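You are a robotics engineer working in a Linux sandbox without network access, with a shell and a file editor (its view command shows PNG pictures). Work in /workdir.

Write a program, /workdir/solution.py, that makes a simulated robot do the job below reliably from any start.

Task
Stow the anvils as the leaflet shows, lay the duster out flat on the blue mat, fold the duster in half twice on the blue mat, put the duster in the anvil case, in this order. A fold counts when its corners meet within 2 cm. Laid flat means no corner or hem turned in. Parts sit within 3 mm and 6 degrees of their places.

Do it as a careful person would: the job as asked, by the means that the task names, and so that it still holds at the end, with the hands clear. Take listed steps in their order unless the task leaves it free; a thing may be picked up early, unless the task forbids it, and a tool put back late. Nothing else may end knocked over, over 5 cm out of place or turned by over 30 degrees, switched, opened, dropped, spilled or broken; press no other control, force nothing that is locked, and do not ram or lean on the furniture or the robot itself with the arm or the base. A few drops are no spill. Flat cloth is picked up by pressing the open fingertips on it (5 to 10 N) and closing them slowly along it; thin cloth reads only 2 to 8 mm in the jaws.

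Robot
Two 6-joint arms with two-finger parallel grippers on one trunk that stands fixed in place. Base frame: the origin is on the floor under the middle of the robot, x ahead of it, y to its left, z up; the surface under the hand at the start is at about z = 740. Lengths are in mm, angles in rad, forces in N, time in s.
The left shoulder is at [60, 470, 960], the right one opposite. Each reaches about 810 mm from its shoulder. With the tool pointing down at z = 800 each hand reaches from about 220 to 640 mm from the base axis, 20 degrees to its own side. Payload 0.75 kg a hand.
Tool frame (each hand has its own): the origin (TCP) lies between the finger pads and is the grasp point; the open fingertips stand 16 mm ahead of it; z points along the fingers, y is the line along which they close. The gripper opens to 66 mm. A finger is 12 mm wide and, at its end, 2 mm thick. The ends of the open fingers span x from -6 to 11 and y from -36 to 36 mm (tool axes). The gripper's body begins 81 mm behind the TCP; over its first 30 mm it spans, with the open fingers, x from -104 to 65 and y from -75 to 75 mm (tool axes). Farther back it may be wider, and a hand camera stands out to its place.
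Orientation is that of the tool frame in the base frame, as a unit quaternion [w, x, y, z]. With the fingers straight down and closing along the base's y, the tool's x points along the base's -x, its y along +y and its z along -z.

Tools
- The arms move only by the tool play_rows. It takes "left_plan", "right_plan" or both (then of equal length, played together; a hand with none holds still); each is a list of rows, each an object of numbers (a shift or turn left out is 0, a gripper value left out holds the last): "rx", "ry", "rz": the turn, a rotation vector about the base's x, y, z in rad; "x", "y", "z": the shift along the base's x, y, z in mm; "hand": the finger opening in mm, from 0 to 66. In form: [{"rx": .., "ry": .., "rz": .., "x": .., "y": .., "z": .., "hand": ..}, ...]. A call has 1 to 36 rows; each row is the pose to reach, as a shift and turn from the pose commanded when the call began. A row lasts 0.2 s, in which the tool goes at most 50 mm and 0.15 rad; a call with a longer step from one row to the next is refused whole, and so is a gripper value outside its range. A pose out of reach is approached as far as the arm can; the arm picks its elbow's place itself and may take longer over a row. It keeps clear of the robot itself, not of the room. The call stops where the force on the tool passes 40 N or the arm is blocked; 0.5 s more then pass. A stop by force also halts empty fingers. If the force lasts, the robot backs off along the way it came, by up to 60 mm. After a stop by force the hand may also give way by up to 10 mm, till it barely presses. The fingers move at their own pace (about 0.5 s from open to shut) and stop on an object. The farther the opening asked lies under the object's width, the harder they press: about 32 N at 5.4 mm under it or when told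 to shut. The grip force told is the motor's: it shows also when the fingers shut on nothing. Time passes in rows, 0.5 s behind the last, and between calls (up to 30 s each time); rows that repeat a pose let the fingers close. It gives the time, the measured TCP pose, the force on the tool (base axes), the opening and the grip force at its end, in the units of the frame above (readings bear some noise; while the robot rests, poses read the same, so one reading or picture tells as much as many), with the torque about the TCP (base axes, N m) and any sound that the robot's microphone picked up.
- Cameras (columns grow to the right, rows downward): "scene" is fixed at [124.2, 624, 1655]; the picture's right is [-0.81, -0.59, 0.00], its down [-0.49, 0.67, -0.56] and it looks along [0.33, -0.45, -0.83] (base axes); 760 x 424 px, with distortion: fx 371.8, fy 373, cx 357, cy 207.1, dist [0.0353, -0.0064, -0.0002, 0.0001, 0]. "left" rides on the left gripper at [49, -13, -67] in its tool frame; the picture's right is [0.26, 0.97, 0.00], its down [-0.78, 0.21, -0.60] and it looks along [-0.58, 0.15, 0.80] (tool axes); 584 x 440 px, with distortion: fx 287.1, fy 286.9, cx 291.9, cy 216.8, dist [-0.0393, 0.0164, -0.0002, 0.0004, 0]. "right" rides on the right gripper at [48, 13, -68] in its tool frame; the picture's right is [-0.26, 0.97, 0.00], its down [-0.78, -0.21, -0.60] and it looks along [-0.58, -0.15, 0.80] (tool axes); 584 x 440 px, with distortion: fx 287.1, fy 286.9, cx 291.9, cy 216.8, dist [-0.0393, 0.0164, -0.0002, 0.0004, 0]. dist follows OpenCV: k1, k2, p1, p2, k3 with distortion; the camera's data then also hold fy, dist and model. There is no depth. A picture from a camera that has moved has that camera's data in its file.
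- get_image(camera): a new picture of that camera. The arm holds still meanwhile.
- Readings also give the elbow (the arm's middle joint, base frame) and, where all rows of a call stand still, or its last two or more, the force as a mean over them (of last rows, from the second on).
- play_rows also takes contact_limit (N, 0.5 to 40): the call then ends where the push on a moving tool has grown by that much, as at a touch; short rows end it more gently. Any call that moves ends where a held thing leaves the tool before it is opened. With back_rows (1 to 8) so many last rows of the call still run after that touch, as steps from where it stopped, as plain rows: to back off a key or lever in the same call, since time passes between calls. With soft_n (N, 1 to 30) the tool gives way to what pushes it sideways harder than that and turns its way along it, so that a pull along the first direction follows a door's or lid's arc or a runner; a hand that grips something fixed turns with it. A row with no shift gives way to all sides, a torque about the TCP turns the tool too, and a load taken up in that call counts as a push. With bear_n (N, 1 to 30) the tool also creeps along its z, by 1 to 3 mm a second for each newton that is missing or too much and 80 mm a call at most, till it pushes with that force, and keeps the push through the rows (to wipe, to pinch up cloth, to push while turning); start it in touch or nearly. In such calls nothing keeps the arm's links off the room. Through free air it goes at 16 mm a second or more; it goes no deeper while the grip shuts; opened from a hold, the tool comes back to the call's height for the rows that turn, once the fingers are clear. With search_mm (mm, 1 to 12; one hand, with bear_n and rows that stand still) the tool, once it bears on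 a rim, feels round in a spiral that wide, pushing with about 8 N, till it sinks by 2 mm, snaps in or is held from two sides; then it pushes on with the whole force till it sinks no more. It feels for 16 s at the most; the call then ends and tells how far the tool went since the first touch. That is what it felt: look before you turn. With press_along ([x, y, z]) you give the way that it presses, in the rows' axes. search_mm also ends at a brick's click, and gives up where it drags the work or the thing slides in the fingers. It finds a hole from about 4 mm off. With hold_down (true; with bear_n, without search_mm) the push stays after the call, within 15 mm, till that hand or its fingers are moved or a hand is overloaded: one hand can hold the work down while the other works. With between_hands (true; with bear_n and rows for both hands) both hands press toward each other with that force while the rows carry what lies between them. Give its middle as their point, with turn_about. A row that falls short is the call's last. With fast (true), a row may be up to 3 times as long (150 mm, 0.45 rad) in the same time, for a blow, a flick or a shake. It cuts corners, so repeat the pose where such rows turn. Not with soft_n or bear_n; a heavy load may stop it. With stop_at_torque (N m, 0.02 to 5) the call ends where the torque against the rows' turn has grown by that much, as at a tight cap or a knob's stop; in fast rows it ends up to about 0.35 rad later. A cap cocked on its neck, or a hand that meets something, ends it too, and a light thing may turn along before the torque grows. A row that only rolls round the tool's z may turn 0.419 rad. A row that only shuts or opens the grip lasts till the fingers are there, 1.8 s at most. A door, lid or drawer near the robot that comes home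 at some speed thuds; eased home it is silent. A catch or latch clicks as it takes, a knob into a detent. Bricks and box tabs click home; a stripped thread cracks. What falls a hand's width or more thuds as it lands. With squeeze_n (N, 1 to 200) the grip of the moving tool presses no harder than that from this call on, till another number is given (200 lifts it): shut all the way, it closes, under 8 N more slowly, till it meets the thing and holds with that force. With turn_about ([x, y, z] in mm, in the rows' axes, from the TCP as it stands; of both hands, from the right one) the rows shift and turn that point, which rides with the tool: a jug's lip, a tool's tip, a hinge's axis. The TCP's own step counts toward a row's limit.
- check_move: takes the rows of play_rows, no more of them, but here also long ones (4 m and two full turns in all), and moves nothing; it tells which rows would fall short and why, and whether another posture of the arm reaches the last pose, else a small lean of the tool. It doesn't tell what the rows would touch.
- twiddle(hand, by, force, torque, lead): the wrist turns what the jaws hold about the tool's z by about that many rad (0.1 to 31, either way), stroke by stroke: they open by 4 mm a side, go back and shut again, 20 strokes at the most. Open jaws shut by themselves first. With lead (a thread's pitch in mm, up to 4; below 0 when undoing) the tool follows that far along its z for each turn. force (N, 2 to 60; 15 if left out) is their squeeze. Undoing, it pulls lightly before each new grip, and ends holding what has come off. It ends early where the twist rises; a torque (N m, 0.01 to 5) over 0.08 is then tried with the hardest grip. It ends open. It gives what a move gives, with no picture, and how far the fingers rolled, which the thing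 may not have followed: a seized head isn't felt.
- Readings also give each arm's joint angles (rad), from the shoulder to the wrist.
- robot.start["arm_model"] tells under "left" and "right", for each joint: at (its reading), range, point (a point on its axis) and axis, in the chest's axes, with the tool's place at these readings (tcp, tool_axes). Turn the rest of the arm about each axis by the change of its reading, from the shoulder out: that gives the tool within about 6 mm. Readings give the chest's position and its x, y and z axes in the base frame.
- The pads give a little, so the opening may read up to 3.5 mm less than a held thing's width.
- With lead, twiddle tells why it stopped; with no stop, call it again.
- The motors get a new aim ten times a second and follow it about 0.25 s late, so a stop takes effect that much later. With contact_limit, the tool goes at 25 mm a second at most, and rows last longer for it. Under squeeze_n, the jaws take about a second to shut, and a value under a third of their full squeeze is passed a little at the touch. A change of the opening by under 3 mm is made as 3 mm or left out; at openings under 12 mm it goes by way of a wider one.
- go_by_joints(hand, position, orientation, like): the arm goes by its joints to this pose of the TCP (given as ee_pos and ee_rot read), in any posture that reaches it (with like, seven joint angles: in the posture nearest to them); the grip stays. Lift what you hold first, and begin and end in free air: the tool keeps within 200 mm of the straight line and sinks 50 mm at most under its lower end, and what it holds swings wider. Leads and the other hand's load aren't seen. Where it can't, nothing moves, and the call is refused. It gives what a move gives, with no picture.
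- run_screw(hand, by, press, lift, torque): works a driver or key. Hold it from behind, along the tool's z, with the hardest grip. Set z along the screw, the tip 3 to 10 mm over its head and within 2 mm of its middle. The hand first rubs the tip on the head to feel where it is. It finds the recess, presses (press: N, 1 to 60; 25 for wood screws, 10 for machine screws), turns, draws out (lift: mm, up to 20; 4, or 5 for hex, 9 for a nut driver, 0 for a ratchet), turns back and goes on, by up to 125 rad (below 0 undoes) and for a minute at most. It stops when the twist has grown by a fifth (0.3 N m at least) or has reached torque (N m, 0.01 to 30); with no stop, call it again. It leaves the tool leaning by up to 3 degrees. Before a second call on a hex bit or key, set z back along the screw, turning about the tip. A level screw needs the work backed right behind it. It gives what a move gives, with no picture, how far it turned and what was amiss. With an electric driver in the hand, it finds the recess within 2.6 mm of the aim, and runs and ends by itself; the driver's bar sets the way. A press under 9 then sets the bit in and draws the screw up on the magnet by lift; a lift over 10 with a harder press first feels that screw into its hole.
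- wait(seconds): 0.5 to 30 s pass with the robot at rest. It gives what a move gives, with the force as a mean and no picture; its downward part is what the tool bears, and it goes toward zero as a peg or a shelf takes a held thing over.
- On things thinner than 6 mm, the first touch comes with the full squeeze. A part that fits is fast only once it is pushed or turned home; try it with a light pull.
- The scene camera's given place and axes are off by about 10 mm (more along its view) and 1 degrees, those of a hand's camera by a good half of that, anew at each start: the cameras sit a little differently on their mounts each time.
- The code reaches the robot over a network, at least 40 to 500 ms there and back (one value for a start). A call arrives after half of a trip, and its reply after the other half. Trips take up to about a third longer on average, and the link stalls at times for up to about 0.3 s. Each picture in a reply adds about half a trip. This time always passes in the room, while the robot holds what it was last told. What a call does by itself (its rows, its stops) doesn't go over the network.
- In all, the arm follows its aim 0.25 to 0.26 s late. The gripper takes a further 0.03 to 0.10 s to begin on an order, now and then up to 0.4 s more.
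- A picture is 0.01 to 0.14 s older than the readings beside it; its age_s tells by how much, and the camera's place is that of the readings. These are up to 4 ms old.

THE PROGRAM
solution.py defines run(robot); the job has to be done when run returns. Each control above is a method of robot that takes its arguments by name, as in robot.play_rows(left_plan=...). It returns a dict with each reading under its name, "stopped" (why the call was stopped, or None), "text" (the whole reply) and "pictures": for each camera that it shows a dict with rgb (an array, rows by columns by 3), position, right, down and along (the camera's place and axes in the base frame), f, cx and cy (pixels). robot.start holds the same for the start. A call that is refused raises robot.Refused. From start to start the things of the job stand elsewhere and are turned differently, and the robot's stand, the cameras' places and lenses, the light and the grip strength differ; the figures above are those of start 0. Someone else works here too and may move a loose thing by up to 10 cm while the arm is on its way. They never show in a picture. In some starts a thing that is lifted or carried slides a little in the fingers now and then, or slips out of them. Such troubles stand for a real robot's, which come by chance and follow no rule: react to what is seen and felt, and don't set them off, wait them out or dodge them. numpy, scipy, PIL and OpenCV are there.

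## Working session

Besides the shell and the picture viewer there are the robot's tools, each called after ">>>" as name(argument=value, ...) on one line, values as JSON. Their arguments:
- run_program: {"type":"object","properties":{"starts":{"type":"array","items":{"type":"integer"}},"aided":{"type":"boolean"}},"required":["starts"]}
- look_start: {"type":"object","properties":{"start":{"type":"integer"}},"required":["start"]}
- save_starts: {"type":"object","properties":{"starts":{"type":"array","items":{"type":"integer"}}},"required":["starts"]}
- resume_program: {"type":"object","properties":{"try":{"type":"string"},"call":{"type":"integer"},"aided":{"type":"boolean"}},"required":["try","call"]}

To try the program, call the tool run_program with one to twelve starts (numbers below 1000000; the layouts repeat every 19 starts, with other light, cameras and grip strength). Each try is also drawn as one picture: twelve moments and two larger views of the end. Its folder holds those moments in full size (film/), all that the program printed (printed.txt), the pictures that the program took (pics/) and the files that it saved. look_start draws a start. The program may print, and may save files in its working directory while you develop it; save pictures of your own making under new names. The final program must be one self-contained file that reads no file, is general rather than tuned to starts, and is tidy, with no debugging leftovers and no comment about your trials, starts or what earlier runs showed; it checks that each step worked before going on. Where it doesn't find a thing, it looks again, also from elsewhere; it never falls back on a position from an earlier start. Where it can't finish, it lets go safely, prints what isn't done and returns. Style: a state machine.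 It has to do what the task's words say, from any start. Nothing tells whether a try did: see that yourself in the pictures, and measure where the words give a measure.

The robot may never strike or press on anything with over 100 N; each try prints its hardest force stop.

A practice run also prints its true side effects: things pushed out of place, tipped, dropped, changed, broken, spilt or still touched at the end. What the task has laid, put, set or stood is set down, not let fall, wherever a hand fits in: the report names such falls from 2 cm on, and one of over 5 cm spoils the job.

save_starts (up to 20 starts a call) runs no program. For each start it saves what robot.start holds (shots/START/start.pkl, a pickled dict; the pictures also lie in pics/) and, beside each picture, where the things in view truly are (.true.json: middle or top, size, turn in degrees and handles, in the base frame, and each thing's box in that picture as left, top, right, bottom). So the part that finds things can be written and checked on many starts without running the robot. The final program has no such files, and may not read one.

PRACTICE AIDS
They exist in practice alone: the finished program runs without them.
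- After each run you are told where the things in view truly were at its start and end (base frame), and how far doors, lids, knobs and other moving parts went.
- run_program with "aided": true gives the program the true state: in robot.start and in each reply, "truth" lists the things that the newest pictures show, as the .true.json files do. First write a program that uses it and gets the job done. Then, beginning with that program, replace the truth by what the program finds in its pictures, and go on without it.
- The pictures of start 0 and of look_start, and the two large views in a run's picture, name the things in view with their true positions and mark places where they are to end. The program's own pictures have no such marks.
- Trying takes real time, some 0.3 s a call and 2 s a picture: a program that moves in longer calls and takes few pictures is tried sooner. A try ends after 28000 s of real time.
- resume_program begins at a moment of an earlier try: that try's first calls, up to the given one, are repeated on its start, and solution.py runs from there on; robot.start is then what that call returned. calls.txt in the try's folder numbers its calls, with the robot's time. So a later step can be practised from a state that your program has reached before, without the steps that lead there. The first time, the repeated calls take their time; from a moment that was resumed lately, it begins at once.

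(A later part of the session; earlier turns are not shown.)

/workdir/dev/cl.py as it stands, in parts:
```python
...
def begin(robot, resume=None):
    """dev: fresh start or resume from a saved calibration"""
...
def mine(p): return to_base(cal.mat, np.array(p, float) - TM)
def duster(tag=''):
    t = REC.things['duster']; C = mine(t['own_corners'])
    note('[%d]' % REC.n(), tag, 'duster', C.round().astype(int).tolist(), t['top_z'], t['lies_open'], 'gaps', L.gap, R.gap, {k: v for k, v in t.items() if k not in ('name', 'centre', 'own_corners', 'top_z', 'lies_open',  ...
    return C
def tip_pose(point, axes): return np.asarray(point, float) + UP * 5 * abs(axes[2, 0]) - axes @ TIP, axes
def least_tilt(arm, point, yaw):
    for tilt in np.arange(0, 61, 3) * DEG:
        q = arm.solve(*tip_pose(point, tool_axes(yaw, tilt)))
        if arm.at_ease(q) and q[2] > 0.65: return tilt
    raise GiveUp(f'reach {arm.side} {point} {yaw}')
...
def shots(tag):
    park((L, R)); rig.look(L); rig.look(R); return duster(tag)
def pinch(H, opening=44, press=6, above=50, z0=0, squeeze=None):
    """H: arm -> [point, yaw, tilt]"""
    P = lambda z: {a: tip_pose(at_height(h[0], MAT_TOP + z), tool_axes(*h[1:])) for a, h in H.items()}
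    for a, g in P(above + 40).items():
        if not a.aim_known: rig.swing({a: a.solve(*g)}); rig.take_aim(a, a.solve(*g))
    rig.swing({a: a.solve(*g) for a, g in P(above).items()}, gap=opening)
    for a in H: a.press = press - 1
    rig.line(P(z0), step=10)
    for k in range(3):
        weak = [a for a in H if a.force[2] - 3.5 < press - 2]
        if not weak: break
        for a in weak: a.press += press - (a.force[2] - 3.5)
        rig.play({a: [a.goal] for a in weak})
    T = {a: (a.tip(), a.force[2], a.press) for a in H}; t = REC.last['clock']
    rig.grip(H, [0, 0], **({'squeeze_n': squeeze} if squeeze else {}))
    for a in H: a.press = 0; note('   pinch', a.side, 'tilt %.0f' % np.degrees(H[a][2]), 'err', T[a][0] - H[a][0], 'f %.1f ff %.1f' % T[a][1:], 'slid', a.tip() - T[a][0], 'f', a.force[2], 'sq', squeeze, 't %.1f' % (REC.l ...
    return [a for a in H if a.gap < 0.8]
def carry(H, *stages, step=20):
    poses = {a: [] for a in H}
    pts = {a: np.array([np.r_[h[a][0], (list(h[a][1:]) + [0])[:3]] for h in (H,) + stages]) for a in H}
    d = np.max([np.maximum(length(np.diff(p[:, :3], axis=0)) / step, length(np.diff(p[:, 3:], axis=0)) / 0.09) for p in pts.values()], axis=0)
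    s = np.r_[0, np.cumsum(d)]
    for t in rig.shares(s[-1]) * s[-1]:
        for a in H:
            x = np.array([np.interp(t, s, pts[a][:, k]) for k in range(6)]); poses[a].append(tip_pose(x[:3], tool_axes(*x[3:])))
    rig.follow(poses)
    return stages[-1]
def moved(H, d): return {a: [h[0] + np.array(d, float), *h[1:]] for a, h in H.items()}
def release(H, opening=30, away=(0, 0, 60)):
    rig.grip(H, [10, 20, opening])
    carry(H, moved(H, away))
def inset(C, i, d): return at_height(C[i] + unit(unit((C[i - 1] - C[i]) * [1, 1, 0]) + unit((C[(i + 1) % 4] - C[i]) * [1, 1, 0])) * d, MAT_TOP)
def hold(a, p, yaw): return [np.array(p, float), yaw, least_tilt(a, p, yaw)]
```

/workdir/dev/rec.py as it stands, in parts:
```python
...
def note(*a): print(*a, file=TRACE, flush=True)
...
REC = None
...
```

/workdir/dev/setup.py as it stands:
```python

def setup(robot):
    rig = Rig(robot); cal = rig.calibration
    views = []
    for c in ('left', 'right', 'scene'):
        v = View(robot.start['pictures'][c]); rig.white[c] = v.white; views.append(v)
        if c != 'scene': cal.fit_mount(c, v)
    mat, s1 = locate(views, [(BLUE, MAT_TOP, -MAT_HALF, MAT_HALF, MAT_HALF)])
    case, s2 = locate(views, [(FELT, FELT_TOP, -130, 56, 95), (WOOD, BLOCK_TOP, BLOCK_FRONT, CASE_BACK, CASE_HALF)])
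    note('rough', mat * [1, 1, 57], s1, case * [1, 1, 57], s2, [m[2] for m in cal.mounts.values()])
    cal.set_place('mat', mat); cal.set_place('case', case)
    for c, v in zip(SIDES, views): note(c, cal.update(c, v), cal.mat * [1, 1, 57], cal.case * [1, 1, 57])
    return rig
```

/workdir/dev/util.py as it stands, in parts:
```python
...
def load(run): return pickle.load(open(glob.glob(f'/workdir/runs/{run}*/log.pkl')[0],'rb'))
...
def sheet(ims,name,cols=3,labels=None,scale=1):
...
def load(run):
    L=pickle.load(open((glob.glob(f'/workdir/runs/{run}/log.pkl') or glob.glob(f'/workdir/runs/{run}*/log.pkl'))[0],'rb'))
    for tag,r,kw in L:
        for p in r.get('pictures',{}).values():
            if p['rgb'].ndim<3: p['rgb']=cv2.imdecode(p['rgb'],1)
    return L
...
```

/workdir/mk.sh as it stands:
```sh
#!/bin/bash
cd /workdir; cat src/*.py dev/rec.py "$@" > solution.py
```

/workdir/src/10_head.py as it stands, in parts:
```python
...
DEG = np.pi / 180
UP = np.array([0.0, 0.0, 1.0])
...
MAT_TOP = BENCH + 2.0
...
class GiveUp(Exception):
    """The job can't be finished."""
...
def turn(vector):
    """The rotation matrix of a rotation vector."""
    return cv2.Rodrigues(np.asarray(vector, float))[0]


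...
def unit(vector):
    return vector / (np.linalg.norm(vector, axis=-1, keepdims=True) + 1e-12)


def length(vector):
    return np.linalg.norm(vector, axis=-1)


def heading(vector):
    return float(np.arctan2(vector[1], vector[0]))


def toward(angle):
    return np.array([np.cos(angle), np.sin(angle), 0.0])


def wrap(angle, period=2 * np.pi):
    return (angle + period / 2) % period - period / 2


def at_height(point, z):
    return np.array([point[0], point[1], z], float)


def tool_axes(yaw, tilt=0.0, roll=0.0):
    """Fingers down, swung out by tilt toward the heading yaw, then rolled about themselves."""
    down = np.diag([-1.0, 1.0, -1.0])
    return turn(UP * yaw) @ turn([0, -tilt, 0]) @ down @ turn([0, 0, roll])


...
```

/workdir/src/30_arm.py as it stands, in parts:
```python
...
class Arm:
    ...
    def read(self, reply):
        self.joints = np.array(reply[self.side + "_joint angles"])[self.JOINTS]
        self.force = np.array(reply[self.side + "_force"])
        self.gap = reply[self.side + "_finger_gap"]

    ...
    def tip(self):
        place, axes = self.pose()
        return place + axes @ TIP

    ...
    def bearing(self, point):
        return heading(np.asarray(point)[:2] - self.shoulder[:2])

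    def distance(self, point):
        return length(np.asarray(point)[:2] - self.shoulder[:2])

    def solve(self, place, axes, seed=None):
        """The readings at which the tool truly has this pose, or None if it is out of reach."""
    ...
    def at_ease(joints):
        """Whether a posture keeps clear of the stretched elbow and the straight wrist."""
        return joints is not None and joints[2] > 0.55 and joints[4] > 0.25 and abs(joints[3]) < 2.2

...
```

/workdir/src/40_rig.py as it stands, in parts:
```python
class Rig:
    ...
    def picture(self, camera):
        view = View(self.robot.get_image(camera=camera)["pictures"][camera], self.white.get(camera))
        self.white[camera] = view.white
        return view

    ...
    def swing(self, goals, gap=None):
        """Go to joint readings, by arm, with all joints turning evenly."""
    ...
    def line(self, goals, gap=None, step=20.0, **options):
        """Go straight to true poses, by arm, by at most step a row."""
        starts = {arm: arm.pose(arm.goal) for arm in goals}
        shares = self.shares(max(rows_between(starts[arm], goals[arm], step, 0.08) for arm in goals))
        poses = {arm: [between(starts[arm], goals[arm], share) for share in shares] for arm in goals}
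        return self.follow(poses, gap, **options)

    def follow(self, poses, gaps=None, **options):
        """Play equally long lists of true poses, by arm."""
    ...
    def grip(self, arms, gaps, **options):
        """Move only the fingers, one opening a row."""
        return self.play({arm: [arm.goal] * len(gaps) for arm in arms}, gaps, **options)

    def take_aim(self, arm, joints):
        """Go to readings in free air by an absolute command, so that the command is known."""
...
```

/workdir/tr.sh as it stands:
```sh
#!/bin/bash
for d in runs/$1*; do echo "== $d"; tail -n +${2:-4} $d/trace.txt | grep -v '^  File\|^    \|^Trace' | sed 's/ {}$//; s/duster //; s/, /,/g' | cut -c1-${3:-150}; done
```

```bash
cd /workdir && grep RESULT runs/011*/trace.txt | sed 's/runs.011_start//; s/.trace.txt:RESULT//' | sort -k2,3 | tee tmp/r.txt
```

```text
12 a A tilt 0 gaps 3.3 1.3 tip rel [-27.7  -3.7   4.7] diag 375 -> 379 z 746 756.0 1.0 pics 58 63
15 a A tilt 0 gaps 1.8 1.8 tip rel [-16.4  -6.5 -10.9] diag 397 -> 387 z 746 762.0 0.98 pics 18 23
7 a B tilt 6 gaps 2.2 2.2 tip rel [-22.7   9.5  -0.6] diag 356 -> 375 z 751 756.0 0.94 pics 68 73
0 a D tilt 0 gaps 2.0 2.0 tip rel [-17.4  -1.4   4.5] diag 401 -> 401 z 745 754.0 1.0 pics 29 34
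10 a D tilt 0 gaps 2.8 2.5 tip rel [-15.9  -1.6   5.3] diag 400 -> 403 z 745 755.0 1.0 pics 28 33
16 a D tilt 0 gaps 2.6 2.2 tip rel [-16.   -0.6   6.1] diag 402 -> 402 z 748 756.0 1.0 pics 28 33
5 a D tilt 0 gaps 2.4 2.4 tip rel [-7.1 -2.7 11.7] diag 400 -> 400 z 750 752.0 1.0 pics 60 65
16 b A tilt 0 gaps 7.0 2.6 tip rel [-5.9  4.5 -8.7] diag 381 -> 364 z 743 759.0 1.0 pics 38 43
3 b A tilt 0 gaps 2.8 2.8 tip rel [-6.2  2.4 -8.4] diag 396 -> 386 z 741 750.0 1.0 pics 18 23
7 b A tilt 0 gaps 2.5 2.5 tip rel [-1.5  1.9 -2.9] diag 396 -> 376 z 741 754.0 1.0 pics 18 23
0 b C tilt 0 gaps 2.7 2.7 tip rel [-6.2 -3.9 -9.2] diag 380 -> 377 z 737 750.0 1.0 pics 39 44
10 b C tilt 0 gaps 2.8 2.8 tip rel [-6.6 -3.5 -7.5] diag 377 -> 374 z 741 751.0 1.0 pics 38 43
15 b C tilt 0 gaps 3.0 2.7 tip rel [ -5.5  -4.  -10.3] diag 387 -> 388 z 742 752.0 1.0 pics 28 33
5 b C tilt 0 gaps 2.9 2.7 tip rel [ -9.7  -0.4 -12.2] diag 361 -> 377 z 743 750.0 1.0 pics 70 75
12 b D tilt 0 gaps 0.0 0.0 tip rel [-42.4   1.1 -43.8] diag 386 -> 386 z 741 761.0 1.0 pics 69 74
0 c A tilt 0 gaps 2.0 2.0 tip rel [-0.2 -1.8 -2.2] diag 377 -> 357 z 743 755.0 1.0 pics 49 54
10 c A tilt 0 gaps 2.2 2.2 tip rel [-0.1  0.8 -1.3] diag 374 -> 354 z 743 754.0 1.0 pics 48 53
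12 c A tilt 0 gaps 2.2 2.1 tip rel [-1.6 -1.1 -0.2] diag 397 -> 375 z 743 756.0 1.0 pics 18 23
15 c A tilt 0 gaps 2.4 2.4 tip rel [0.2 0.9 7.3] diag 388 -> 374 z 747 752.0 1.0 pics 38 43
3 c A tilt 0 gaps 2.1 1.8 tip rel [0.5 3.1 8.4] diag 386 -> 360 z 752 762.0 1.0 pics 28 33
5 c A tilt 0 gaps 2.1 1.9 tip rel [0.2 0.9 1.7] diag 395 -> 377 z 741 753.0 1.0 pics 18 23
12 c B tilt 0 gaps 1.9 1.9 tip rel [2.9 2.2 4. ] diag 386 -> 378 z 745 760.0 0.99 pics 79 84
5 c B tilt 0 gaps 1.9 1.8 tip rel [ 0.3  2.2 -3.3] diag 397 -> 384 z 743 755.0 1.0 pics 80 85
16 c C tilt 0 gaps 2.6 2.6 tip rel [-0.8 -2.3 -1.7] diag 364 -> 367 z 741 750.0 1.0 pics 48 53
7 c C tilt 0 gaps 2.3 2.3 tip rel [-0.6 -3.  -1. ] diag 376 -> 370 z 746 749.0 0.97 pics 28 33
7 d B tilt 9 gaps 0.0 0.0 tip rel [-14.5   3.6 -46.3] diag 367 -> 372 z 743 753.0 0.99 pics 38 43
0 d C tilt 0 gaps 2.3 2.3 tip rel [-1.7 -3.9  5.1] diag 357 -> 367 z 747 753.0 1.0 pics 59 64
15 d C tilt 0 gaps 1.2 1.2 tip rel [-0.1 -4.6  3.8] diag 374 -> 373 z 747 751.0 1.0 pics 48 53
3 d C tilt 18 gaps 1.8 1.8 tip rel [-0.3 -5.9 -1.8] diag 360 -> 367 z 741 754.0 1.0 pics 39 44
5 d C tilt 0 gaps 1.8 1.8 tip rel [-0.8 -3.6  3.7] diag 377 -> 378 z 747 751.0 1.0 pics 28 33
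10 d D tilt 0 gaps 1.8 1.8 tip rel [ 0.9 -0.1  1.6] diag 400 -> 390 z 742 755.0 1.0 pics 58 63
12 d D tilt 0 gaps 0.0 0.0 tip rel [-20.4   1.7 -43. ] diag 402 -> 393 z 741 754.0 1.0 pics 28 33
7 e A tilt 0 gaps 6.3 1.6 tip rel [ -2.1  -4.4 -15.8] diag 371 -> 352 z 741 750.0 1.0 pics 48 53
0 e B tilt 27 gaps 1.6 1.6 tip rel [-19.1  -3.3  -0.7] diag 399 -> 384 z 753 756.0 0.97 pics 69 74
15 e B tilt 6 gaps 0.0 0.0 tip rel [-21.5   7.8 -46.6] diag 393 -> 391 z 743 751.0 1.0 pics 58 63
5 e B tilt 0 gaps 0.0 0.0 tip rel [-22.2   7.8 -46.5] diag 402 -> 400 z 743 753.0 1.0 pics 38 43
10 e C tilt 0 gaps 2.5 2.5 tip rel [-14.5  -2.9 -12. ] diag 361 -> 370 z 743 753.0 0.99 pics 68 73
12 e C tilt 0 gaps 2.2 2.2 tip rel [-12.2   3.5  -8.3] diag 382 -> 369 z 715 752.0 1.0 pics 38 43
0 f A tilt 0 gaps 2.3 2.3 tip rel [-4.8 -6.8 -2. ] diag 396 -> 382 z 744 756.0 1.0 pics 18 23
10 f A tilt 0 gaps 2.5 2.5 tip rel [-6.6 -6.3 -1.6] diag 396 -> 381 z 743 754.0 1.0 pics 18 23
16 f A tilt 0 gaps 2.2 2.2 tip rel [-4.6 -5.  -1. ] diag 397 -> 381 z 743 756.0 1.0 pics 18 23
5 f A tilt 0 gaps 3.5 24.2 tip rel [ -0.5  -9.7 -47.5] diag 376 -> 361 z 743 751.0 1.0 pics 48 53
12 f B tilt 0 gaps 1.8 1.7 tip rel [-7.5 -7.3 24.4] diag 386 -> 384 z 743 754.0 1.0 pics 48 53
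7 f C tilt 0 gaps 2.2 2.0 tip rel [-7.6 -3.9  8.1] diag 352 -> 357 z 743 748.0 0.95 pics 58 63
```

```bash
cd /workdir && grep -h -B1 -A1 'play_rows' runs/011*/trace.txt | cut -c1-200; python3 - <<'E'
import sys; sys.path.insert(0,'/workdir/dev')
from util import *
ims=[];lab=[];Ls={}
for l in open('tmp/r.txt'):
    w=l.split(); s=w[0]
    if s not in Ls: Ls[s]=load(f'011_start{s}')
    im=Ls[s][int(w[-1])][1]['pictures']['right']['rgb']
    ims.append(im[0:190,180:400]); lab.append(' '.join(w[:3]))
sheet(ims,'tmp/a.png',9,lab,scale=0.95)
E
```

```text
RESULT e B tilt 0 gaps 0.0 0.0 tip rel [-22.2   7.8 -46.5] diag 402 -> 400 z 743 753.0 1.0 pics 38 43
  [46] play_rows stopped in row 1 (right hand): the force on the tool passed its limit at 55 N (the readings are from after the stop); the commanded pose is now the measured one
   pinch right tilt 0 err [-3.5  0.1  2.8] f 22.6 ff 5.0 slid [  0.9 -12.2   0.1] f 5.3 sq None t 1.1 GAP 3.5 7.7
```

View /workdir/tmp/a.png

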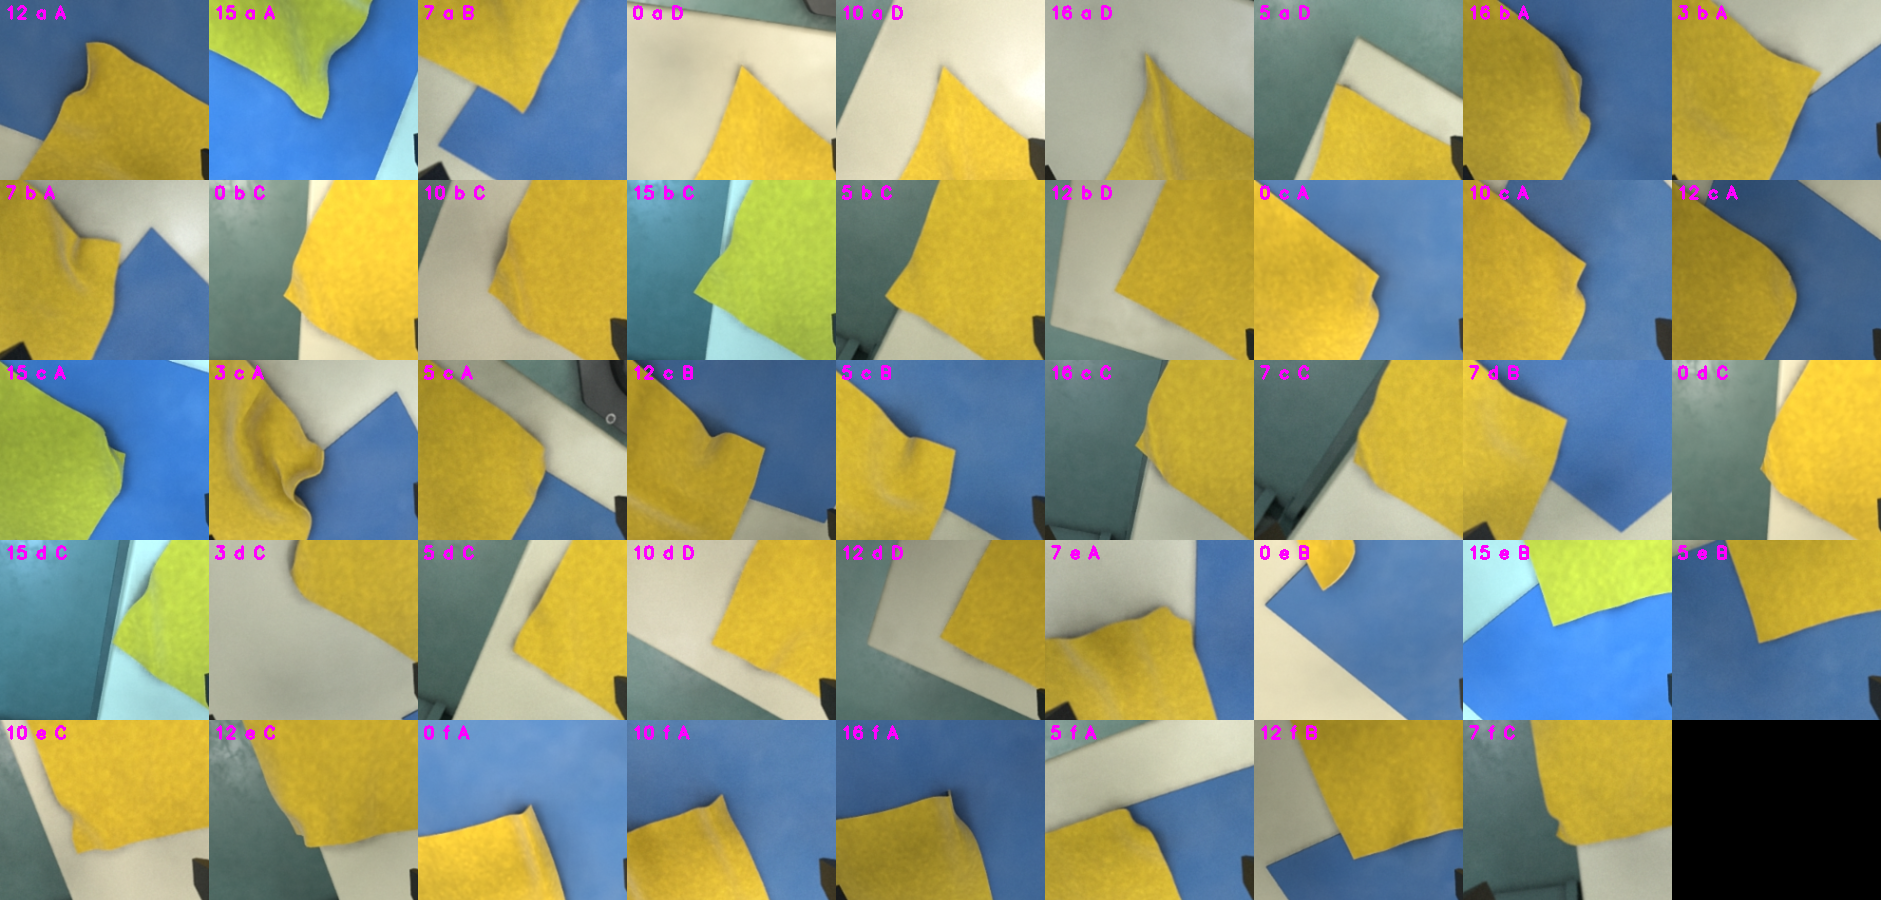

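```bash
cd /workdir && python3 - <<'E'
s=open('dev/cl.py').read()
a=s.index('def pinch'); b=s.index('def carry')
s=s[:a]+'''def pinch(H, opening=40, press=5, above=50, z0=2):
    """H: arm -> [point, yaw, tilt]"""
    P = lambda z: {a: tip_pose(h[0] + UP * z, tool_axes(*h[1:])) for a, h in H.items()}
    for a, g in P(above + 40).items():
        if not a.aim_known: rig.swing({a: a.solve(*g)}); rig.take_aim(a, a.solve(*g))
    rig.swing({a: a.solve(*g) for a, g in P(above).items()}, gap=opening)
    for a in H: a.press = 2
    rig.line(P(z0), step=10)
    for k in range(5):
        weak = [a for a in H if a.force[2] - 3.5 < press - 1]
        if not weak: break
        for a in weak: a.press += press - (a.force[2] - 3.5)
        rig.follow({a: [P(z0 - k - 1)[a]] for a in weak})
    T = {a: (a.tip(), a.force[2], a.press) for a in H}; t = REC.last['clock']
    rig.grip(H, [0, 0])
    for a in H: a.press = 0; note('   pinch', a.side, 'tilt %.0f' % np.degrees(H[a][2]), 'err', T[a][0] - H[a][0], 'f %.1f ff %.1f' % T[a][1:], 'slid', a.tip() - T[a][0], 'f', a.force[2], 't %.1f' % (REC.last['clock'] - t), 'GAP', a.gap)
    return [a for a in H if a.gap < 0.8]
'''+s[b:]
s=s.replace("def release(H, opening=30, away=(0, 0, 60)):\n    rig.grip(H, [10, 20, opening])","def release(H, opening=40, away=(0, 0, 60)):\n    rig.grip(H, [opening])")
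s+='''def flat(v): return unit(np.asarray(v, float) * [1, 1, 0])
def hem(a, C, i, j, bite=8, side=13):
    """grip the hem from corner i to corner j, close to i"""
    e = flat(C[j] - C[i]); n = np.cross(UP, e); n *= np.sign(n @ (C.mean(0) - C[i]))
    p = C[i] + bite * n + side * e; p[2] = MAT_TOP - 2 * (p[1] < cal.mat[1] - 200); b = a.bearing(p)
    return hold(a, p, b + wrap(heading(e) - b, np.pi))
def corners(): return mine(REC.things['duster']['own_corners'])
def grab(fn, opening=40):
    H = {}; todo = list(fn)
    for k in range(3):
        for a in todo: H[a] = fn[a](corners())
        todo = pinch({a: H[a] for a in todo}, opening + 8 * k)
        if not todo: return H
        for a in todo: rig.picture(a.side)
        release({a: H[a] for a in todo})
    raise GiveUp('pinch')
'''
open('dev/cl.py','w').write(s)
E
cat > dev/e9.py <<'E'
def main(robot):
    begin(robot); C = shots('start'); var = int(robot.start['left_ee_pos'][0] * 10) % 2
    if L.distance(C[3]) > 640:
        def tipgrip(C):
            p = inset(C, 3, 12); b = R.bearing(p); return hold(R, p, b + wrap(heading(p - C[3]) + np.pi / 2 - b, np.pi))
        H = grab({R: tipgrip}, 44)
        x = np.clip(C[3][0] - 40, 330, 380); e = np.array([x, 470 - np.sqrt(655**2 - (x - 60)**2), MAT_TOP + 22])
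        H = carry(H, moved(H, (-5, 10, 22)), {R: hold(R, e, 25 * DEG)}); duster('dragged')
        release(H, 50); C = shots('released')
    b = L.bearing(C[3]); j = min((0, 2), key=lambda j: abs(wrap(heading(C[j] - C[3]) - b, np.pi)) + 9 * (C[j][0] < 275))
    note('edge to', j, 'var', var)
    H = grab({L: lambda C: hem(L, C, 3, j), R: lambda C: hem(R, C, j, 3)}); rig.picture('left'); rig.picture('right')
    c = np.clip(0, cal.mat[1] - 45, cal.mat[1] + 45); rot = wrap(-np.pi / 2 - heading(C[j] - C[3])); yaws = {a: H[a][1] + rot for a in H}
    note('yaws', np.degrees(list(yaws.values())))
    if yaws[R] < 0: yaws[R] += 0.5
    def both(x, z, w=127): return {L: hold(L, (x, c + w, MAT_TOP + z), yaws[L]), R: hold(R, (x, c - w, MAT_TOP + z), yaws[R])}
    H = carry(H, moved(H, (0, 0, 40))); note('gaps', L.gap, R.gap)
    xf = 590 if yaws[R] > 0 else min(590, 60 + np.sqrt(565**2 - (470 + c - 127)**2))
    H = carry(H, both(450, 250), both(xf, 285)); duster('hang'); rig.picture('scene')
    H = carry(H, both(xf - 15, 225), both(480, 125), both(380, 45), both(322, 20 if var else 8)); duster('laid')
    release(H, 50); C = shots('released')
    near = sorted(np.argsort(C[:, 0])[:2], key=lambda i: -C[i][1]); far = sorted(np.argsort(C[:, 0])[2:], key=lambda i: -C[i][1])
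    H = grab({L: lambda C: hem(L, C, *far), R: lambda C: hem(R, C, *far[::-1])})
    def arc(s, z):
        out = {}
        for a, i, k in zip((L, R), near, near[::-1]):
            e = flat(C[k] - C[i]); end = at_height(C[i] + 13 * e + 26 * flat(C[far].mean(0) - C[near].mean(0)), MAT_TOP)
            out[a] = hold(a, H0[a][0] + (end - H0[a][0]) * s + UP * z, H0[a][1])
        return out
    H0 = H; H = carry(H, arc(0.1, 30), arc(0.4, 90), arc(0.6, 100), arc(1, 12)); duster('fold 1')
    release(H, 50); C = shots('released')
    note('MISS', length((C[near] - C[far])[:, :2]))
E
./mk.sh dev/setup.py dev/cl.py dev/e9.py
```

```text
(no output)
```

>>> run_program(starts=[0,3,7,8,12,13], aided=true)

```text
start 0: the program ran to its end; ended at 29 s after 22 calls; force stops 0; side effects: ac cloth is still touched; picture: runs/012_start0/film.png
truly, at the start (base frame, mm): flat anvil middle [343.0, 333.0, 760.0], turned -102.0 degrees; vee anvil middle [315.0, 492.0, 763.0], turned 25.0 degrees; ball anvil middle [454.0, 553.0, 765.0], turned -93.0 degrees; spot anvil middle [284.0, 243.0, 767.0], turned -85.0 degrees; duster middle [484.0, -240.0, 741.0], its own corners [[300.0, -336.0, 741.0], [569.0, -420.0, 742.0], [658.0, -151.0, 743.0], [390.0, -67.0, 743.0]], 100% lying open; blue mat top [485.0, 25.0, 742.0], turned -90.0 degrees; anvil case top [488.0, 345.0, 748.0], turned -90.0 degrees; anvil case middle [525.0, 345.0, 760.0], turned -90.0 degrees
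truly, at the end (base frame, mm): flat anvil middle [343.0, 333.0, 760.0], turned -102.0 degrees; vee anvil middle [315.0, 492.0, 763.0], turned 25.0 degrees; ball anvil middle [454.0, 553.0, 765.0], turned -93.0 degrees; spot anvil middle [284.0, 243.0, 767.0], turned -85.0 degrees; duster middle [485.0, -220.0, 751.0], its own corners [[302.0, -308.0, 741.0], [569.0, -398.0, 742.0], [646.0, -157.0, 791.0], [394.0, -76.0, 780.0]], 93% lying open; blue mat top [485.0, 25.0, 742.0], turned -90.0 degrees; anvil case top [488.0, 345.0, 748.0], turned -90.0 degrees
veUp(f'reach {arm.side} {point} {yaw}')
<run_path>.GiveUp: reach right (np.float64(508.972159493214), np.float64(-127.0), 1027.0) -1.0707963267948961

real 54 s, cpu 2 s

start 3: the program ran to its end; ended at 50 s after 33 calls; force stops 0; side effects: ac cloth is still touched; picture: runs/012_start3/film.png
truly, at the start (base frame, mm): flat anvil middle [303.0, 350.0, 760.0], turned -96.0 degrees; vee anvil middle [337.0, 555.0, 763.0], turned -157.0 degrees; ball anvil middle [510.0, 568.0, 765.0], turned 74.0 degrees; spot anvil middle [321.0, 433.0, 767.0], turned -15.0 degrees; duster middle [546.0, -207.0, 741.0], its own corners [[472.0, -396.0, 723.0], [729.0, -286.0, 742.0], [618.0, -25.0, 743.0], [361.0, -139.0, 741.0]], 100% lying open; blue mat top [485.0, 75.0, 742.0], turned -90.0 degrees; anvil case top [488.0, 395.0, 748.0], turned -90.0 degrees; anvil case middle [525.0, 395.0, 760.0], turned -90.0 degrees
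truly, at the end (base frame, mm): flat anvil middle [303.0, 350.0, 760.0], turned -96.0 degrees; vee anvil middle [337.0, 555.0, 763.0], turned -157.0 degrees; ball anvil middle [510.0, 568.0, 765.0], turned 74.0 degrees; spot anvil middle [321.0, 433.0, 767.0], turned -15.0 degrees; duster middle [470.0, -203.0, 751.0], its own corners [[396.0, -370.0, 792.0], [637.0, -307.0, 742.0], [565.0, -33.0, 743.0], [324.0, -118.0, 785.0]], 98% lying open; blue mat top [485.0, 75.0, 742.0], turned -90.0 degrees; anvil case top [488.0, 395.0, 748.0], turned -90.0 degrees
t
    raise GiveUp(f'reach {arm.side} {point} {yaw}')
<run_path>.GiveUp: reach right (590, np.float64(-97.97966218003758), 1027.0) 1.5707963267948966

real 94 s, cpu 2 s

start 7: the program ran to its end; ended at 57 s after 37 calls; force stops 0; side effects: ac cloth is still touched; picture: runs/012_start7/film.png
truly, at the start (base frame, mm): flat anvil middle [291.0, 264.0, 760.0], turned -109.0 degrees; vee anvil middle [445.0, 455.0, 763.0], turned -130.0 degrees; ball anvil middle [340.0, 328.0, 765.0], turned 49.0 degrees; spot anvil middle [307.0, 194.0, 767.0], turned -101.0 degrees; duster middle [468.0, -336.0, 740.0], its own corners [[348.0, -487.0, 708.0], [625.0, -459.0, 742.0], [584.0, -179.0, 743.0], [306.0, -224.0, 743.0]], 100% lying open; blue mat top [485.0, -25.0, 742.0], turned -90.0 degrees; anvil case top [488.0, 295.0, 748.0], turned -90.0 degrees; anvil case middle [525.0, 295.0, 760.0], turned -90.0 degrees; red terminal nut middle [620.0, 645.0, 751.0], turned 90.0 degrees; brass test panel middle [697.0, 630.0, 810.0], turned -90.0 degrees; end cap middle [560.0, 680.0, 749.0], turned 90.0 degrees
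truly, at the end (base frame, mm): flat anvil middle [291.0, 264.0, 760.0], turned -109.0 degrees; vee anvil middle [445.0, 455.0, 763.0], turned -130.0 degrees; ball anvil middle [340.0, 328.0, 765.0], turned 49.0 degrees; duster middle [414.0, -255.0, 749.0], its own corners [[231.0, -344.0, 741.0], [498.0, -434.0, 742.0], [572.0, -200.0, 783.0], [338.0, -117.0, 801.0]], 96% lying open; blue mat top [485.0, -25.0, 742.0], turned -90.0 degrees; anvil case top [488.0, 295.0, 748.0], turned -90.0 degrees
veUp(f'reach {arm.side} {point} {yaw}')
<run_path>.GiveUp: reach right (np.float64(508.972159493214), np.float64(-127.0), 1027.0) -1.0626858176140777

real 113 s, cpu 2 s

start 8: the program ran to its end; ended at 53 s after 32 calls; force stops 0; side effects: ac cloth is still touched; picture: runs/012_start8/film.png
truly, at the start (base frame, mm): flat anvil middle [300.0, 152.0, 760.0], turned -82.0 degrees; vee anvil middle [372.0, 379.0, 763.0], turned -30.0 degrees; ball anvil middle [335.0, 251.0, 765.0], turned 136.0 degrees; spot anvil middle [295.0, 94.0, 767.0], turned 74.0 degrees; duster middle [537.0, -457.0, 738.0], its own corners [[441.0, -576.0, 667.0], [709.0, -558.0, 742.0], [630.0, -286.0, 743.0], [361.0, -370.0, 741.0]], 96% lying open; blue mat top [485.0, -125.0, 742.0], turned -90.0 degrees; anvil case top [488.0, 195.0, 748.0], turned -90.0 degrees; anvil case middle [525.0, 195.0, 760.0], turned -90.0 degrees
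truly, at the end (base frame, mm): flat anvil middle [300.0, 152.0, 760.0], turned -82.0 degrees; vee anvil middle [372.0, 379.0, 763.0], turned -30.0 degrees; ball anvil middle [335.0, 251.0, 765.0], turned 136.0 degrees; spot anvil middle [295.0, 94.0, 767.0], turned 74.0 degrees; duster middle [398.0, -266.0, 752.0], its own corners [[212.0, -345.0, 729.0], [472.0, -448.0, 742.0], [563.0, -219.0, 783.0], [322.0, -123.0, 786.0]], 96% lying open; blue mat top [485.0, -125.0, 742.0], turned -90.0 degrees; anvil case top [488.0, 195.0, 748.0], turned -90.0 degrees; leaflet middle [884.0, -18.0, 873.0], turned -103.0 degrees; anvil case middle [525.0, 195.0, 760.0], turned -90.0 degrees
arm.side} {point} {yaw}')
<run_path>.GiveUp: reach right (np.float64(557.7639844807645), np.float64(-202.68741938727766), 1027.0) -1.0707963267948963

real 97 s, cpu 2 s

start 12: the program ran to its end; ended at 57 s after 31 calls; force stops 0; side effects: ac cloth is still touched; picture: runs/012_start12/film.png
truly, at the start (base frame, mm): flat anvil middle [311.0, 203.0, 760.0], turned -113.0 degrees; vee anvil middle [361.0, 377.0, 763.0], turned -47.0 degrees; ball anvil middle [484.0, 415.0, 765.0], turned 87.0 degrees; spot anvil middle [315.0, 99.0, 767.0], turned -71.0 degrees; duster middle [481.0, -409.0, 741.0], its own corners [[334.0, -554.0, 741.0], [616.0, -556.0, 742.0], [623.0, -273.0, 743.0], [341.0, -270.0, 743.0]], 100% lying open; blue mat top [485.0, -125.0, 742.0], turned -90.0 degrees; anvil case top [488.0, 195.0, 748.0], turned -90.0 degrees; anvil case middle [525.0, 195.0, 760.0], turned -90.0 degrees
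truly, at the end (base frame, mm): flat anvil middle [311.0, 203.0, 760.0], turned -113.0 degrees; vee anvil middle [361.0, 377.0, 763.0], turned -47.0 degrees; ball anvil middle [484.0, 415.0, 765.0], turned 87.0 degrees; spot anvil middle [315.0, 99.0, 767.0], turned -71.0 degrees; duster middle [398.0, -272.0, 751.0], its own corners [[210.0, -346.0, 728.0], [466.0, -457.0, 742.0], [554.0, -227.0, 776.0], [330.0, -128.0, 796.0]], 97% lying open; blue mat top [485.0, -125.0, 742.0], turned -90.0 degrees; anvil case top [488.0, 195.0, 748.0], turned -90.0 degrees; leaflet middle [879.0, -22.0, 873.0], turned -107.0 degrees; anvil case middle [525.0, 195.0, 760.0], turned -90.0 degrees
{arm.side} {point} {yaw}')
<run_path>.GiveUp: reach right (np.float64(560.0184682404174), np.float64(-206.9286571697582), 1027.0) -1.0707963267948963

real 105 s, cpu 2 s

start 13: the program ran to its end; ended at 51 s after 30 calls; force stops 0; side effects: ac cloth is still touched; picture: runs/012_start13/film.png
truly, at the start (base frame, mm): flat anvil middle [312.0, 223.0, 760.0], turned -93.0 degrees; vee anvil middle [310.0, 330.0, 763.0], turned 54.0 degrees; ball anvil middle [324.0, 406.0, 765.0], turned -50.0 degrees; spot anvil middle [292.0, 152.0, 767.0], turned -79.0 degrees; duster middle [540.0, -427.0, 734.0], its own corners [[354.0, -520.0, 733.0], [618.0, -519.0, 637.0], [718.0, -351.0, 741.0], [452.0, -257.0, 745.0]], 88% lying open; blue mat top [485.0, -75.0, 742.0], turned -90.0 degrees; anvil case top [488.0, 245.0, 748.0], turned -90.0 degrees; anvil case middle [525.0, 245.0, 760.0], turned -90.0 degrees
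truly, at the end (base frame, mm): vee anvil middle [310.0, 330.0, 763.0], turned 54.0 degrees; ball anvil middle [324.0, 406.0, 765.0], turned -50.0 degrees; spot anvil middle [292.0, 152.0, 767.0], turned -79.0 degrees; duster middle [448.0, -234.0, 754.0], its own corners [[254.0, -293.0, 741.0], [504.0, -422.0, 742.0], [615.0, -201.0, 783.0], [373.0, -86.0, 797.0]], 95% lying open; anvil case top [488.0, 245.0, 748.0], turned -90.0 degrees; leaflet middle [856.0, -41.0, 873.0], turned -74.0 degrees; anvil case middle [525.0, 245.0, 760.0], turned -90.0 degrees
arm.side} {point} {yaw}')
<run_path>.GiveUp: reach right (np.float64(531.0117127472979), np.float64(-157.95358285207493), 1027.0) -1.0707963267948966

real 96 s, cpu 2 s
```

```bash
cd /workdir && ./tr.sh 012 5
```

```text
== runs/012_start0
edge to 2 var 0
   pinch left tilt 24 err [ 1.  -1.8  6.5] f 9.4 ff 8.2 slid [-3.2 -3.5  0.2] f 7.5 t 1.2 GAP 2.0
   pinch right tilt 42 err [2.1 0.4 6.3] f 7.8 ff 4.3 slid [ 1.8 -0.5  0.4] f 7.4 t 1.2 GAP 2.0
yaws [-90. -90.]
gaps 2.0 2.0
<run_path>.GiveUp: reach right (np.float64(508.972159493214),np.float64(-127.0),1027.0) -1.0707963267948961

== runs/012_start12
   pinch right tilt 0 err [-1.7  0.5  2.7] f 13.8 ff 4.6 slid [ 5.8 -6.2 -0. ] f 10.9 t 1.8 GAP 2.0
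[18] dragged [[214,-363,722],[468,-471,742],[581,-211,743],[330,-126,764]] 773.0 1.0 gaps 66.0 1.8
[23] released [[215,-363,720],[469,-471,742],[581,-211,743],[327,-115,743]] 752.0 1.0 gaps 66.0 66.0
edge to 2 var 1
   pinch left tilt 36 err [-0.8 -2.1  5.7] f 9.1 ff 9.4 slid [-2.6 -3.7  0.1] f 8.0 t 6.0 GAP 4.0
   pinch right tilt 0 err [ 0.3 -1.8  1.9] f 8.9 ff 5.9 slid [ 2.  -3.7  0.8] f 8.9 t 6.0 GAP 1.7
yaws [-90. -90.]
gaps 2.0 1.6
<run_path>.GiveUp: reach right (np.float64(560.0184682404174),np.float64(-206.9286571697582),1027.0) -1.0707963267948963

== runs/012_start13
   pinch right tilt 0 err [-2.  -0.8  0.8] f 8.0 ff 2.0 slid [ 4.2 -8.   0.5] f 8.2 t 1.8 GAP 3.1
[17] dragged [[243,-321,741],[493,-449,742],[622,-198,743],[379,-101,788]] 788.0 1.0 gaps 65.9 1.9
[22] released [[243,-321,741],[493,-449,742],[622,-198,743],[372,-78,758]] 758.0 1.0 gaps 65.9 65.5
edge to 2 var 1
   pinch left tilt 21 err [-0.2 -1.9  2.7] f 7.6 ff 9.0 slid [-1.9 -2.9  1.3] f 4.7 t 1.5 GAP 2.1
   pinch right tilt 12 err [ 0.5 -2.3  5.1] f 7.7 ff 2.0 slid [ 1.4 -3.6 -1.1] f 10.3 t 1.5 GAP 2.3
yaws [-90. -90.]
gaps 2.1 2.1
<run_path>.GiveUp: reach right (np.float64(531.0117127472979),np.float64(-157.95358285207493),1027.0) -1.0707963267948966

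== runs/012_start3
   pinch right tilt 0 err [-2.  -0.2 -0.2] f 9.0 ff 8.5 slid [ 1.4 -1.6  0. ] f 8.3 t 1.3 GAP 1.8
[19] dragged [[382,-379,740],[650,-291,742],[564,-21,743],[332,-126,767]] 778.0 1.0 gaps 66.1 1.8
[24] released [[383,-379,740],[651,-290,742],[564,-20,743],[313,-114,743]] 754.0 1.0 gaps 66.1 65.8
edge to 0 var 1
   pinch left tilt 18 err [-1.2  1.1  0.3] f 10.0 ff 10.1 slid [6.4 0.9 1.8] f 9.1 t 1.3 GAP 1.4
   pinch right tilt 0 err [-1.3 -2.   0.9] f 10.9 ff 3.7 slid [ 1.8  0.8 -0. ] f 7.9 t 1.3 GAP 1.8
yaws [-90.  90.]
gaps 1.4 1.8
<run_path>.GiveUp: reach right (590,np.float64(-97.97966218003758),1027.0) 1.5707963267948966

== runs/012_start7
   pinch right tilt 0 err [-2.9 -0.8  1.6] f 9.0 ff 2.0 slid [-4.1  1.8 -0.3] f 13.6 t 1.5 GAP 1.8
[17] dragged [[237,-375,741],[507,-453,742],[573,-181,743],[326,-130,779]] 779.0 0.97 gaps 66.1 1.6
[22] released [[237,-375,741],[508,-454,742],[573,-181,743],[327,-108,753]] 770.0 0.98 gaps 66.1 66.1
edge to 2 var 1
   pinch left tilt 36 err [ 1.3 -1.2  6. ] f 10.2 ff 7.4 slid [-4.9 -4.4 -0.2] f 6.1 t 1.4 GAP 1.6
   pinch right tilt 0 err [-0.7 -0.2  3.6] f 8.9 ff 4.1 slid [ 1.9 -3.6 -0.9] f 9.9 t 1.4 GAP 0.0
   pinch right tilt 0 err [-0.1 -1.4  3. ] f 9.8 ff 3.7 slid [ 2.3 -4.7  0.6] f 11.6 t 1.4 GAP 2.2
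yaws [-90.  -89.5]
gaps 1.6 2.2
<run_path>.GiveUp: reach right (np.float64(508.972159493214),np.float64(-127.0),1027.0) -1.0626858176140777

== runs/012_start8
   pinch right tilt 0 err [-1.5 -1.2 -0.2] f 9.5 ff 10.6 slid [ 0.6 -0.5 -0. ] f 8.9 t 1.6 GAP 2.0
[19] dragged [[218,-354,704],[458,-469,742],[577,-211,743],[333,-126,766]] 776.0 1.0 gaps 66.0 2.0
[24] released [[221,-354,702],[458,-468,742],[577,-210,743],[325,-110,743]] 753.0 1.0 gaps 66.0 66.0
edge to 2 var 1
   pinch left tilt 30 err [-0.  -1.7  5.4] f 9.4 ff 9.5 slid [ 0.6 -1.4  1.3] f 7.0 t 1.4 GAP 3.6
   pinch right tilt 0 err [-0.7 -2.5  1. ] f 9.4 ff 4.1 slid [ 1.4 -4.2  0.6] f 9.5 t 1.4 GAP 2.4
yaws [-90. -90.]
gaps 2.0 2.4
<run_path>.GiveUp: reach right (np.float64(557.7639844807645),np.float64(-202.68741938727766),1027.0) -1.0707963267948963
```

```bash
cd /workdir && python3 - <<'E'
s=open('dev/cl.py').read()
s=s.replace("tool_axes(*h[1:])","lean_axes(*h[1:])").replace("tool_axes(*x[3:])","lean_axes(*x[3:])").replace("np.degrees(H[a][2])","np.degrees(np.hypot(*H[a][2:]))")
s=s.replace("def hold(a, p, yaw): return [np.array(p, float), yaw, least_tilt(a, p, yaw)]",'''def lean_axes(yaw, lx, ly): return turn([ly, -lx, 0]) @ tool_axes(yaw)
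def hold(a, p, yaw, level=False):
    b = a.bearing(p); way = toward(b + wrap(yaw - b, np.pi) * level)[:2]
    for tilt in np.arange(0, 49, 3) * DEG:
        q = a.solve(*tip_pose(p, lean_axes(yaw, *way * tilt)))
        if a.at_ease(q) and q[2] > 0.65: return [np.array(p, float), yaw, *way * tilt]
    raise GiveUp(f'reach {a.side} {p} {yaw}')''')
s=s.replace("return hold(a, p, b + wrap(heading(e) - b, np.pi))","return hold(a, p, b + wrap(heading(e) - b, np.pi), True)")
open('dev/cl.py','w').write(s)
E
cat > dev/e9.py <<'E'
def main(robot):
    begin(robot); C = shots('start'); var = int(robot.start['left_ee_pos'][1] * 10) % 2
    if L.distance(C[3]) > 625:
        def tipgrip(C):
            p = inset(C, 3, 12); b = R.bearing(p); return hold(R, p, b + wrap(heading(p - C[3]) + np.pi / 2 - b, np.pi))
        H = grab({R: tipgrip}, 44)
        x = np.clip(C[3][0] - 50, 330, 380); e = np.array([x, max(C[3][1] + 10, 470 - np.sqrt(645**2 - (x - 60)**2)), MAT_TOP + 22])
        H = carry(H, moved(H, (-5, 10, 22)), {R: hold(R, e, 25 * DEG)}); duster('dragged')
        release(H, 50); C = shots('released')
    b = L.bearing(C[3]); j = min((0, 2), key=lambda j: abs(wrap(heading(C[j] - C[3]) - b, np.pi)) + 9 * (C[j][0] < 275))
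    note('edge to', j, 'var', var)
    H = grab({L: lambda C: hem(L, C, 3, j), R: lambda C: hem(R, C, j, 3)}); rig.picture('left'); rig.picture('right')
    c = 70 if cal.mat[1] > 0 else np.clip(-72, cal.mat[1] - 47, cal.mat[1] + 47); rot = wrap(-np.pi / 2 - heading(C[j] - C[3])); yaws = {a: H[a][1] + rot for a in H}
    w = min(127, length(H[L][0] - H[R][0]) / 2 + 2)
    def both(x, z): return {L: hold(L, (x, c + w, MAT_TOP + z), yaws[L]), R: hold(R, (x, c - w, MAT_TOP + z), yaws[R])}
    H = carry(H, moved(H, (0, 0, 40))); note('gaps', L.gap, R.gap, w)
    H = carry(H, both(450, 250), both(595, 285)); duster('hang'); rig.picture('scene')
    H = carry(H, both(580, 225), both(480, 125), both(380, 45), both(322, 20 if var else 8)); duster('laid')
    release(H, 50); C = shots('released')
    near = sorted(np.argsort(C[:, 0])[:2], key=lambda i: -C[i][1]); far = sorted(np.argsort(C[:, 0])[2:], key=lambda i: -C[i][1])
    H = grab({L: lambda C: hem(L, C, *near), R: lambda C: hem(R, C, *near[::-1])})
    def arc(s, z):
        out = {}
        for a, i, k in zip((L, R), far, far[::-1]):
            e = flat(C[k] - C[i]); end = at_height(C[i] + 13 * e - 26 * flat(C[far].mean(0) - C[near].mean(0)), MAT_TOP)
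            out[a] = hold(a, H0[a][0] + (end - H0[a][0]) * s + UP * z, H0[a][1])
        return out
    H0 = H; H = carry(H, arc(0.1, 30), arc(0.45, 90), arc(0.65, 95), arc(1, 12)); duster('fold 1')
    release(H, 50); C = shots('released')
    note('MISS', length((C[near] - C[far])[:, :2]))
E
./mk.sh dev/setup.py dev/cl.py dev/e9.py
```

```text
(no output)
```

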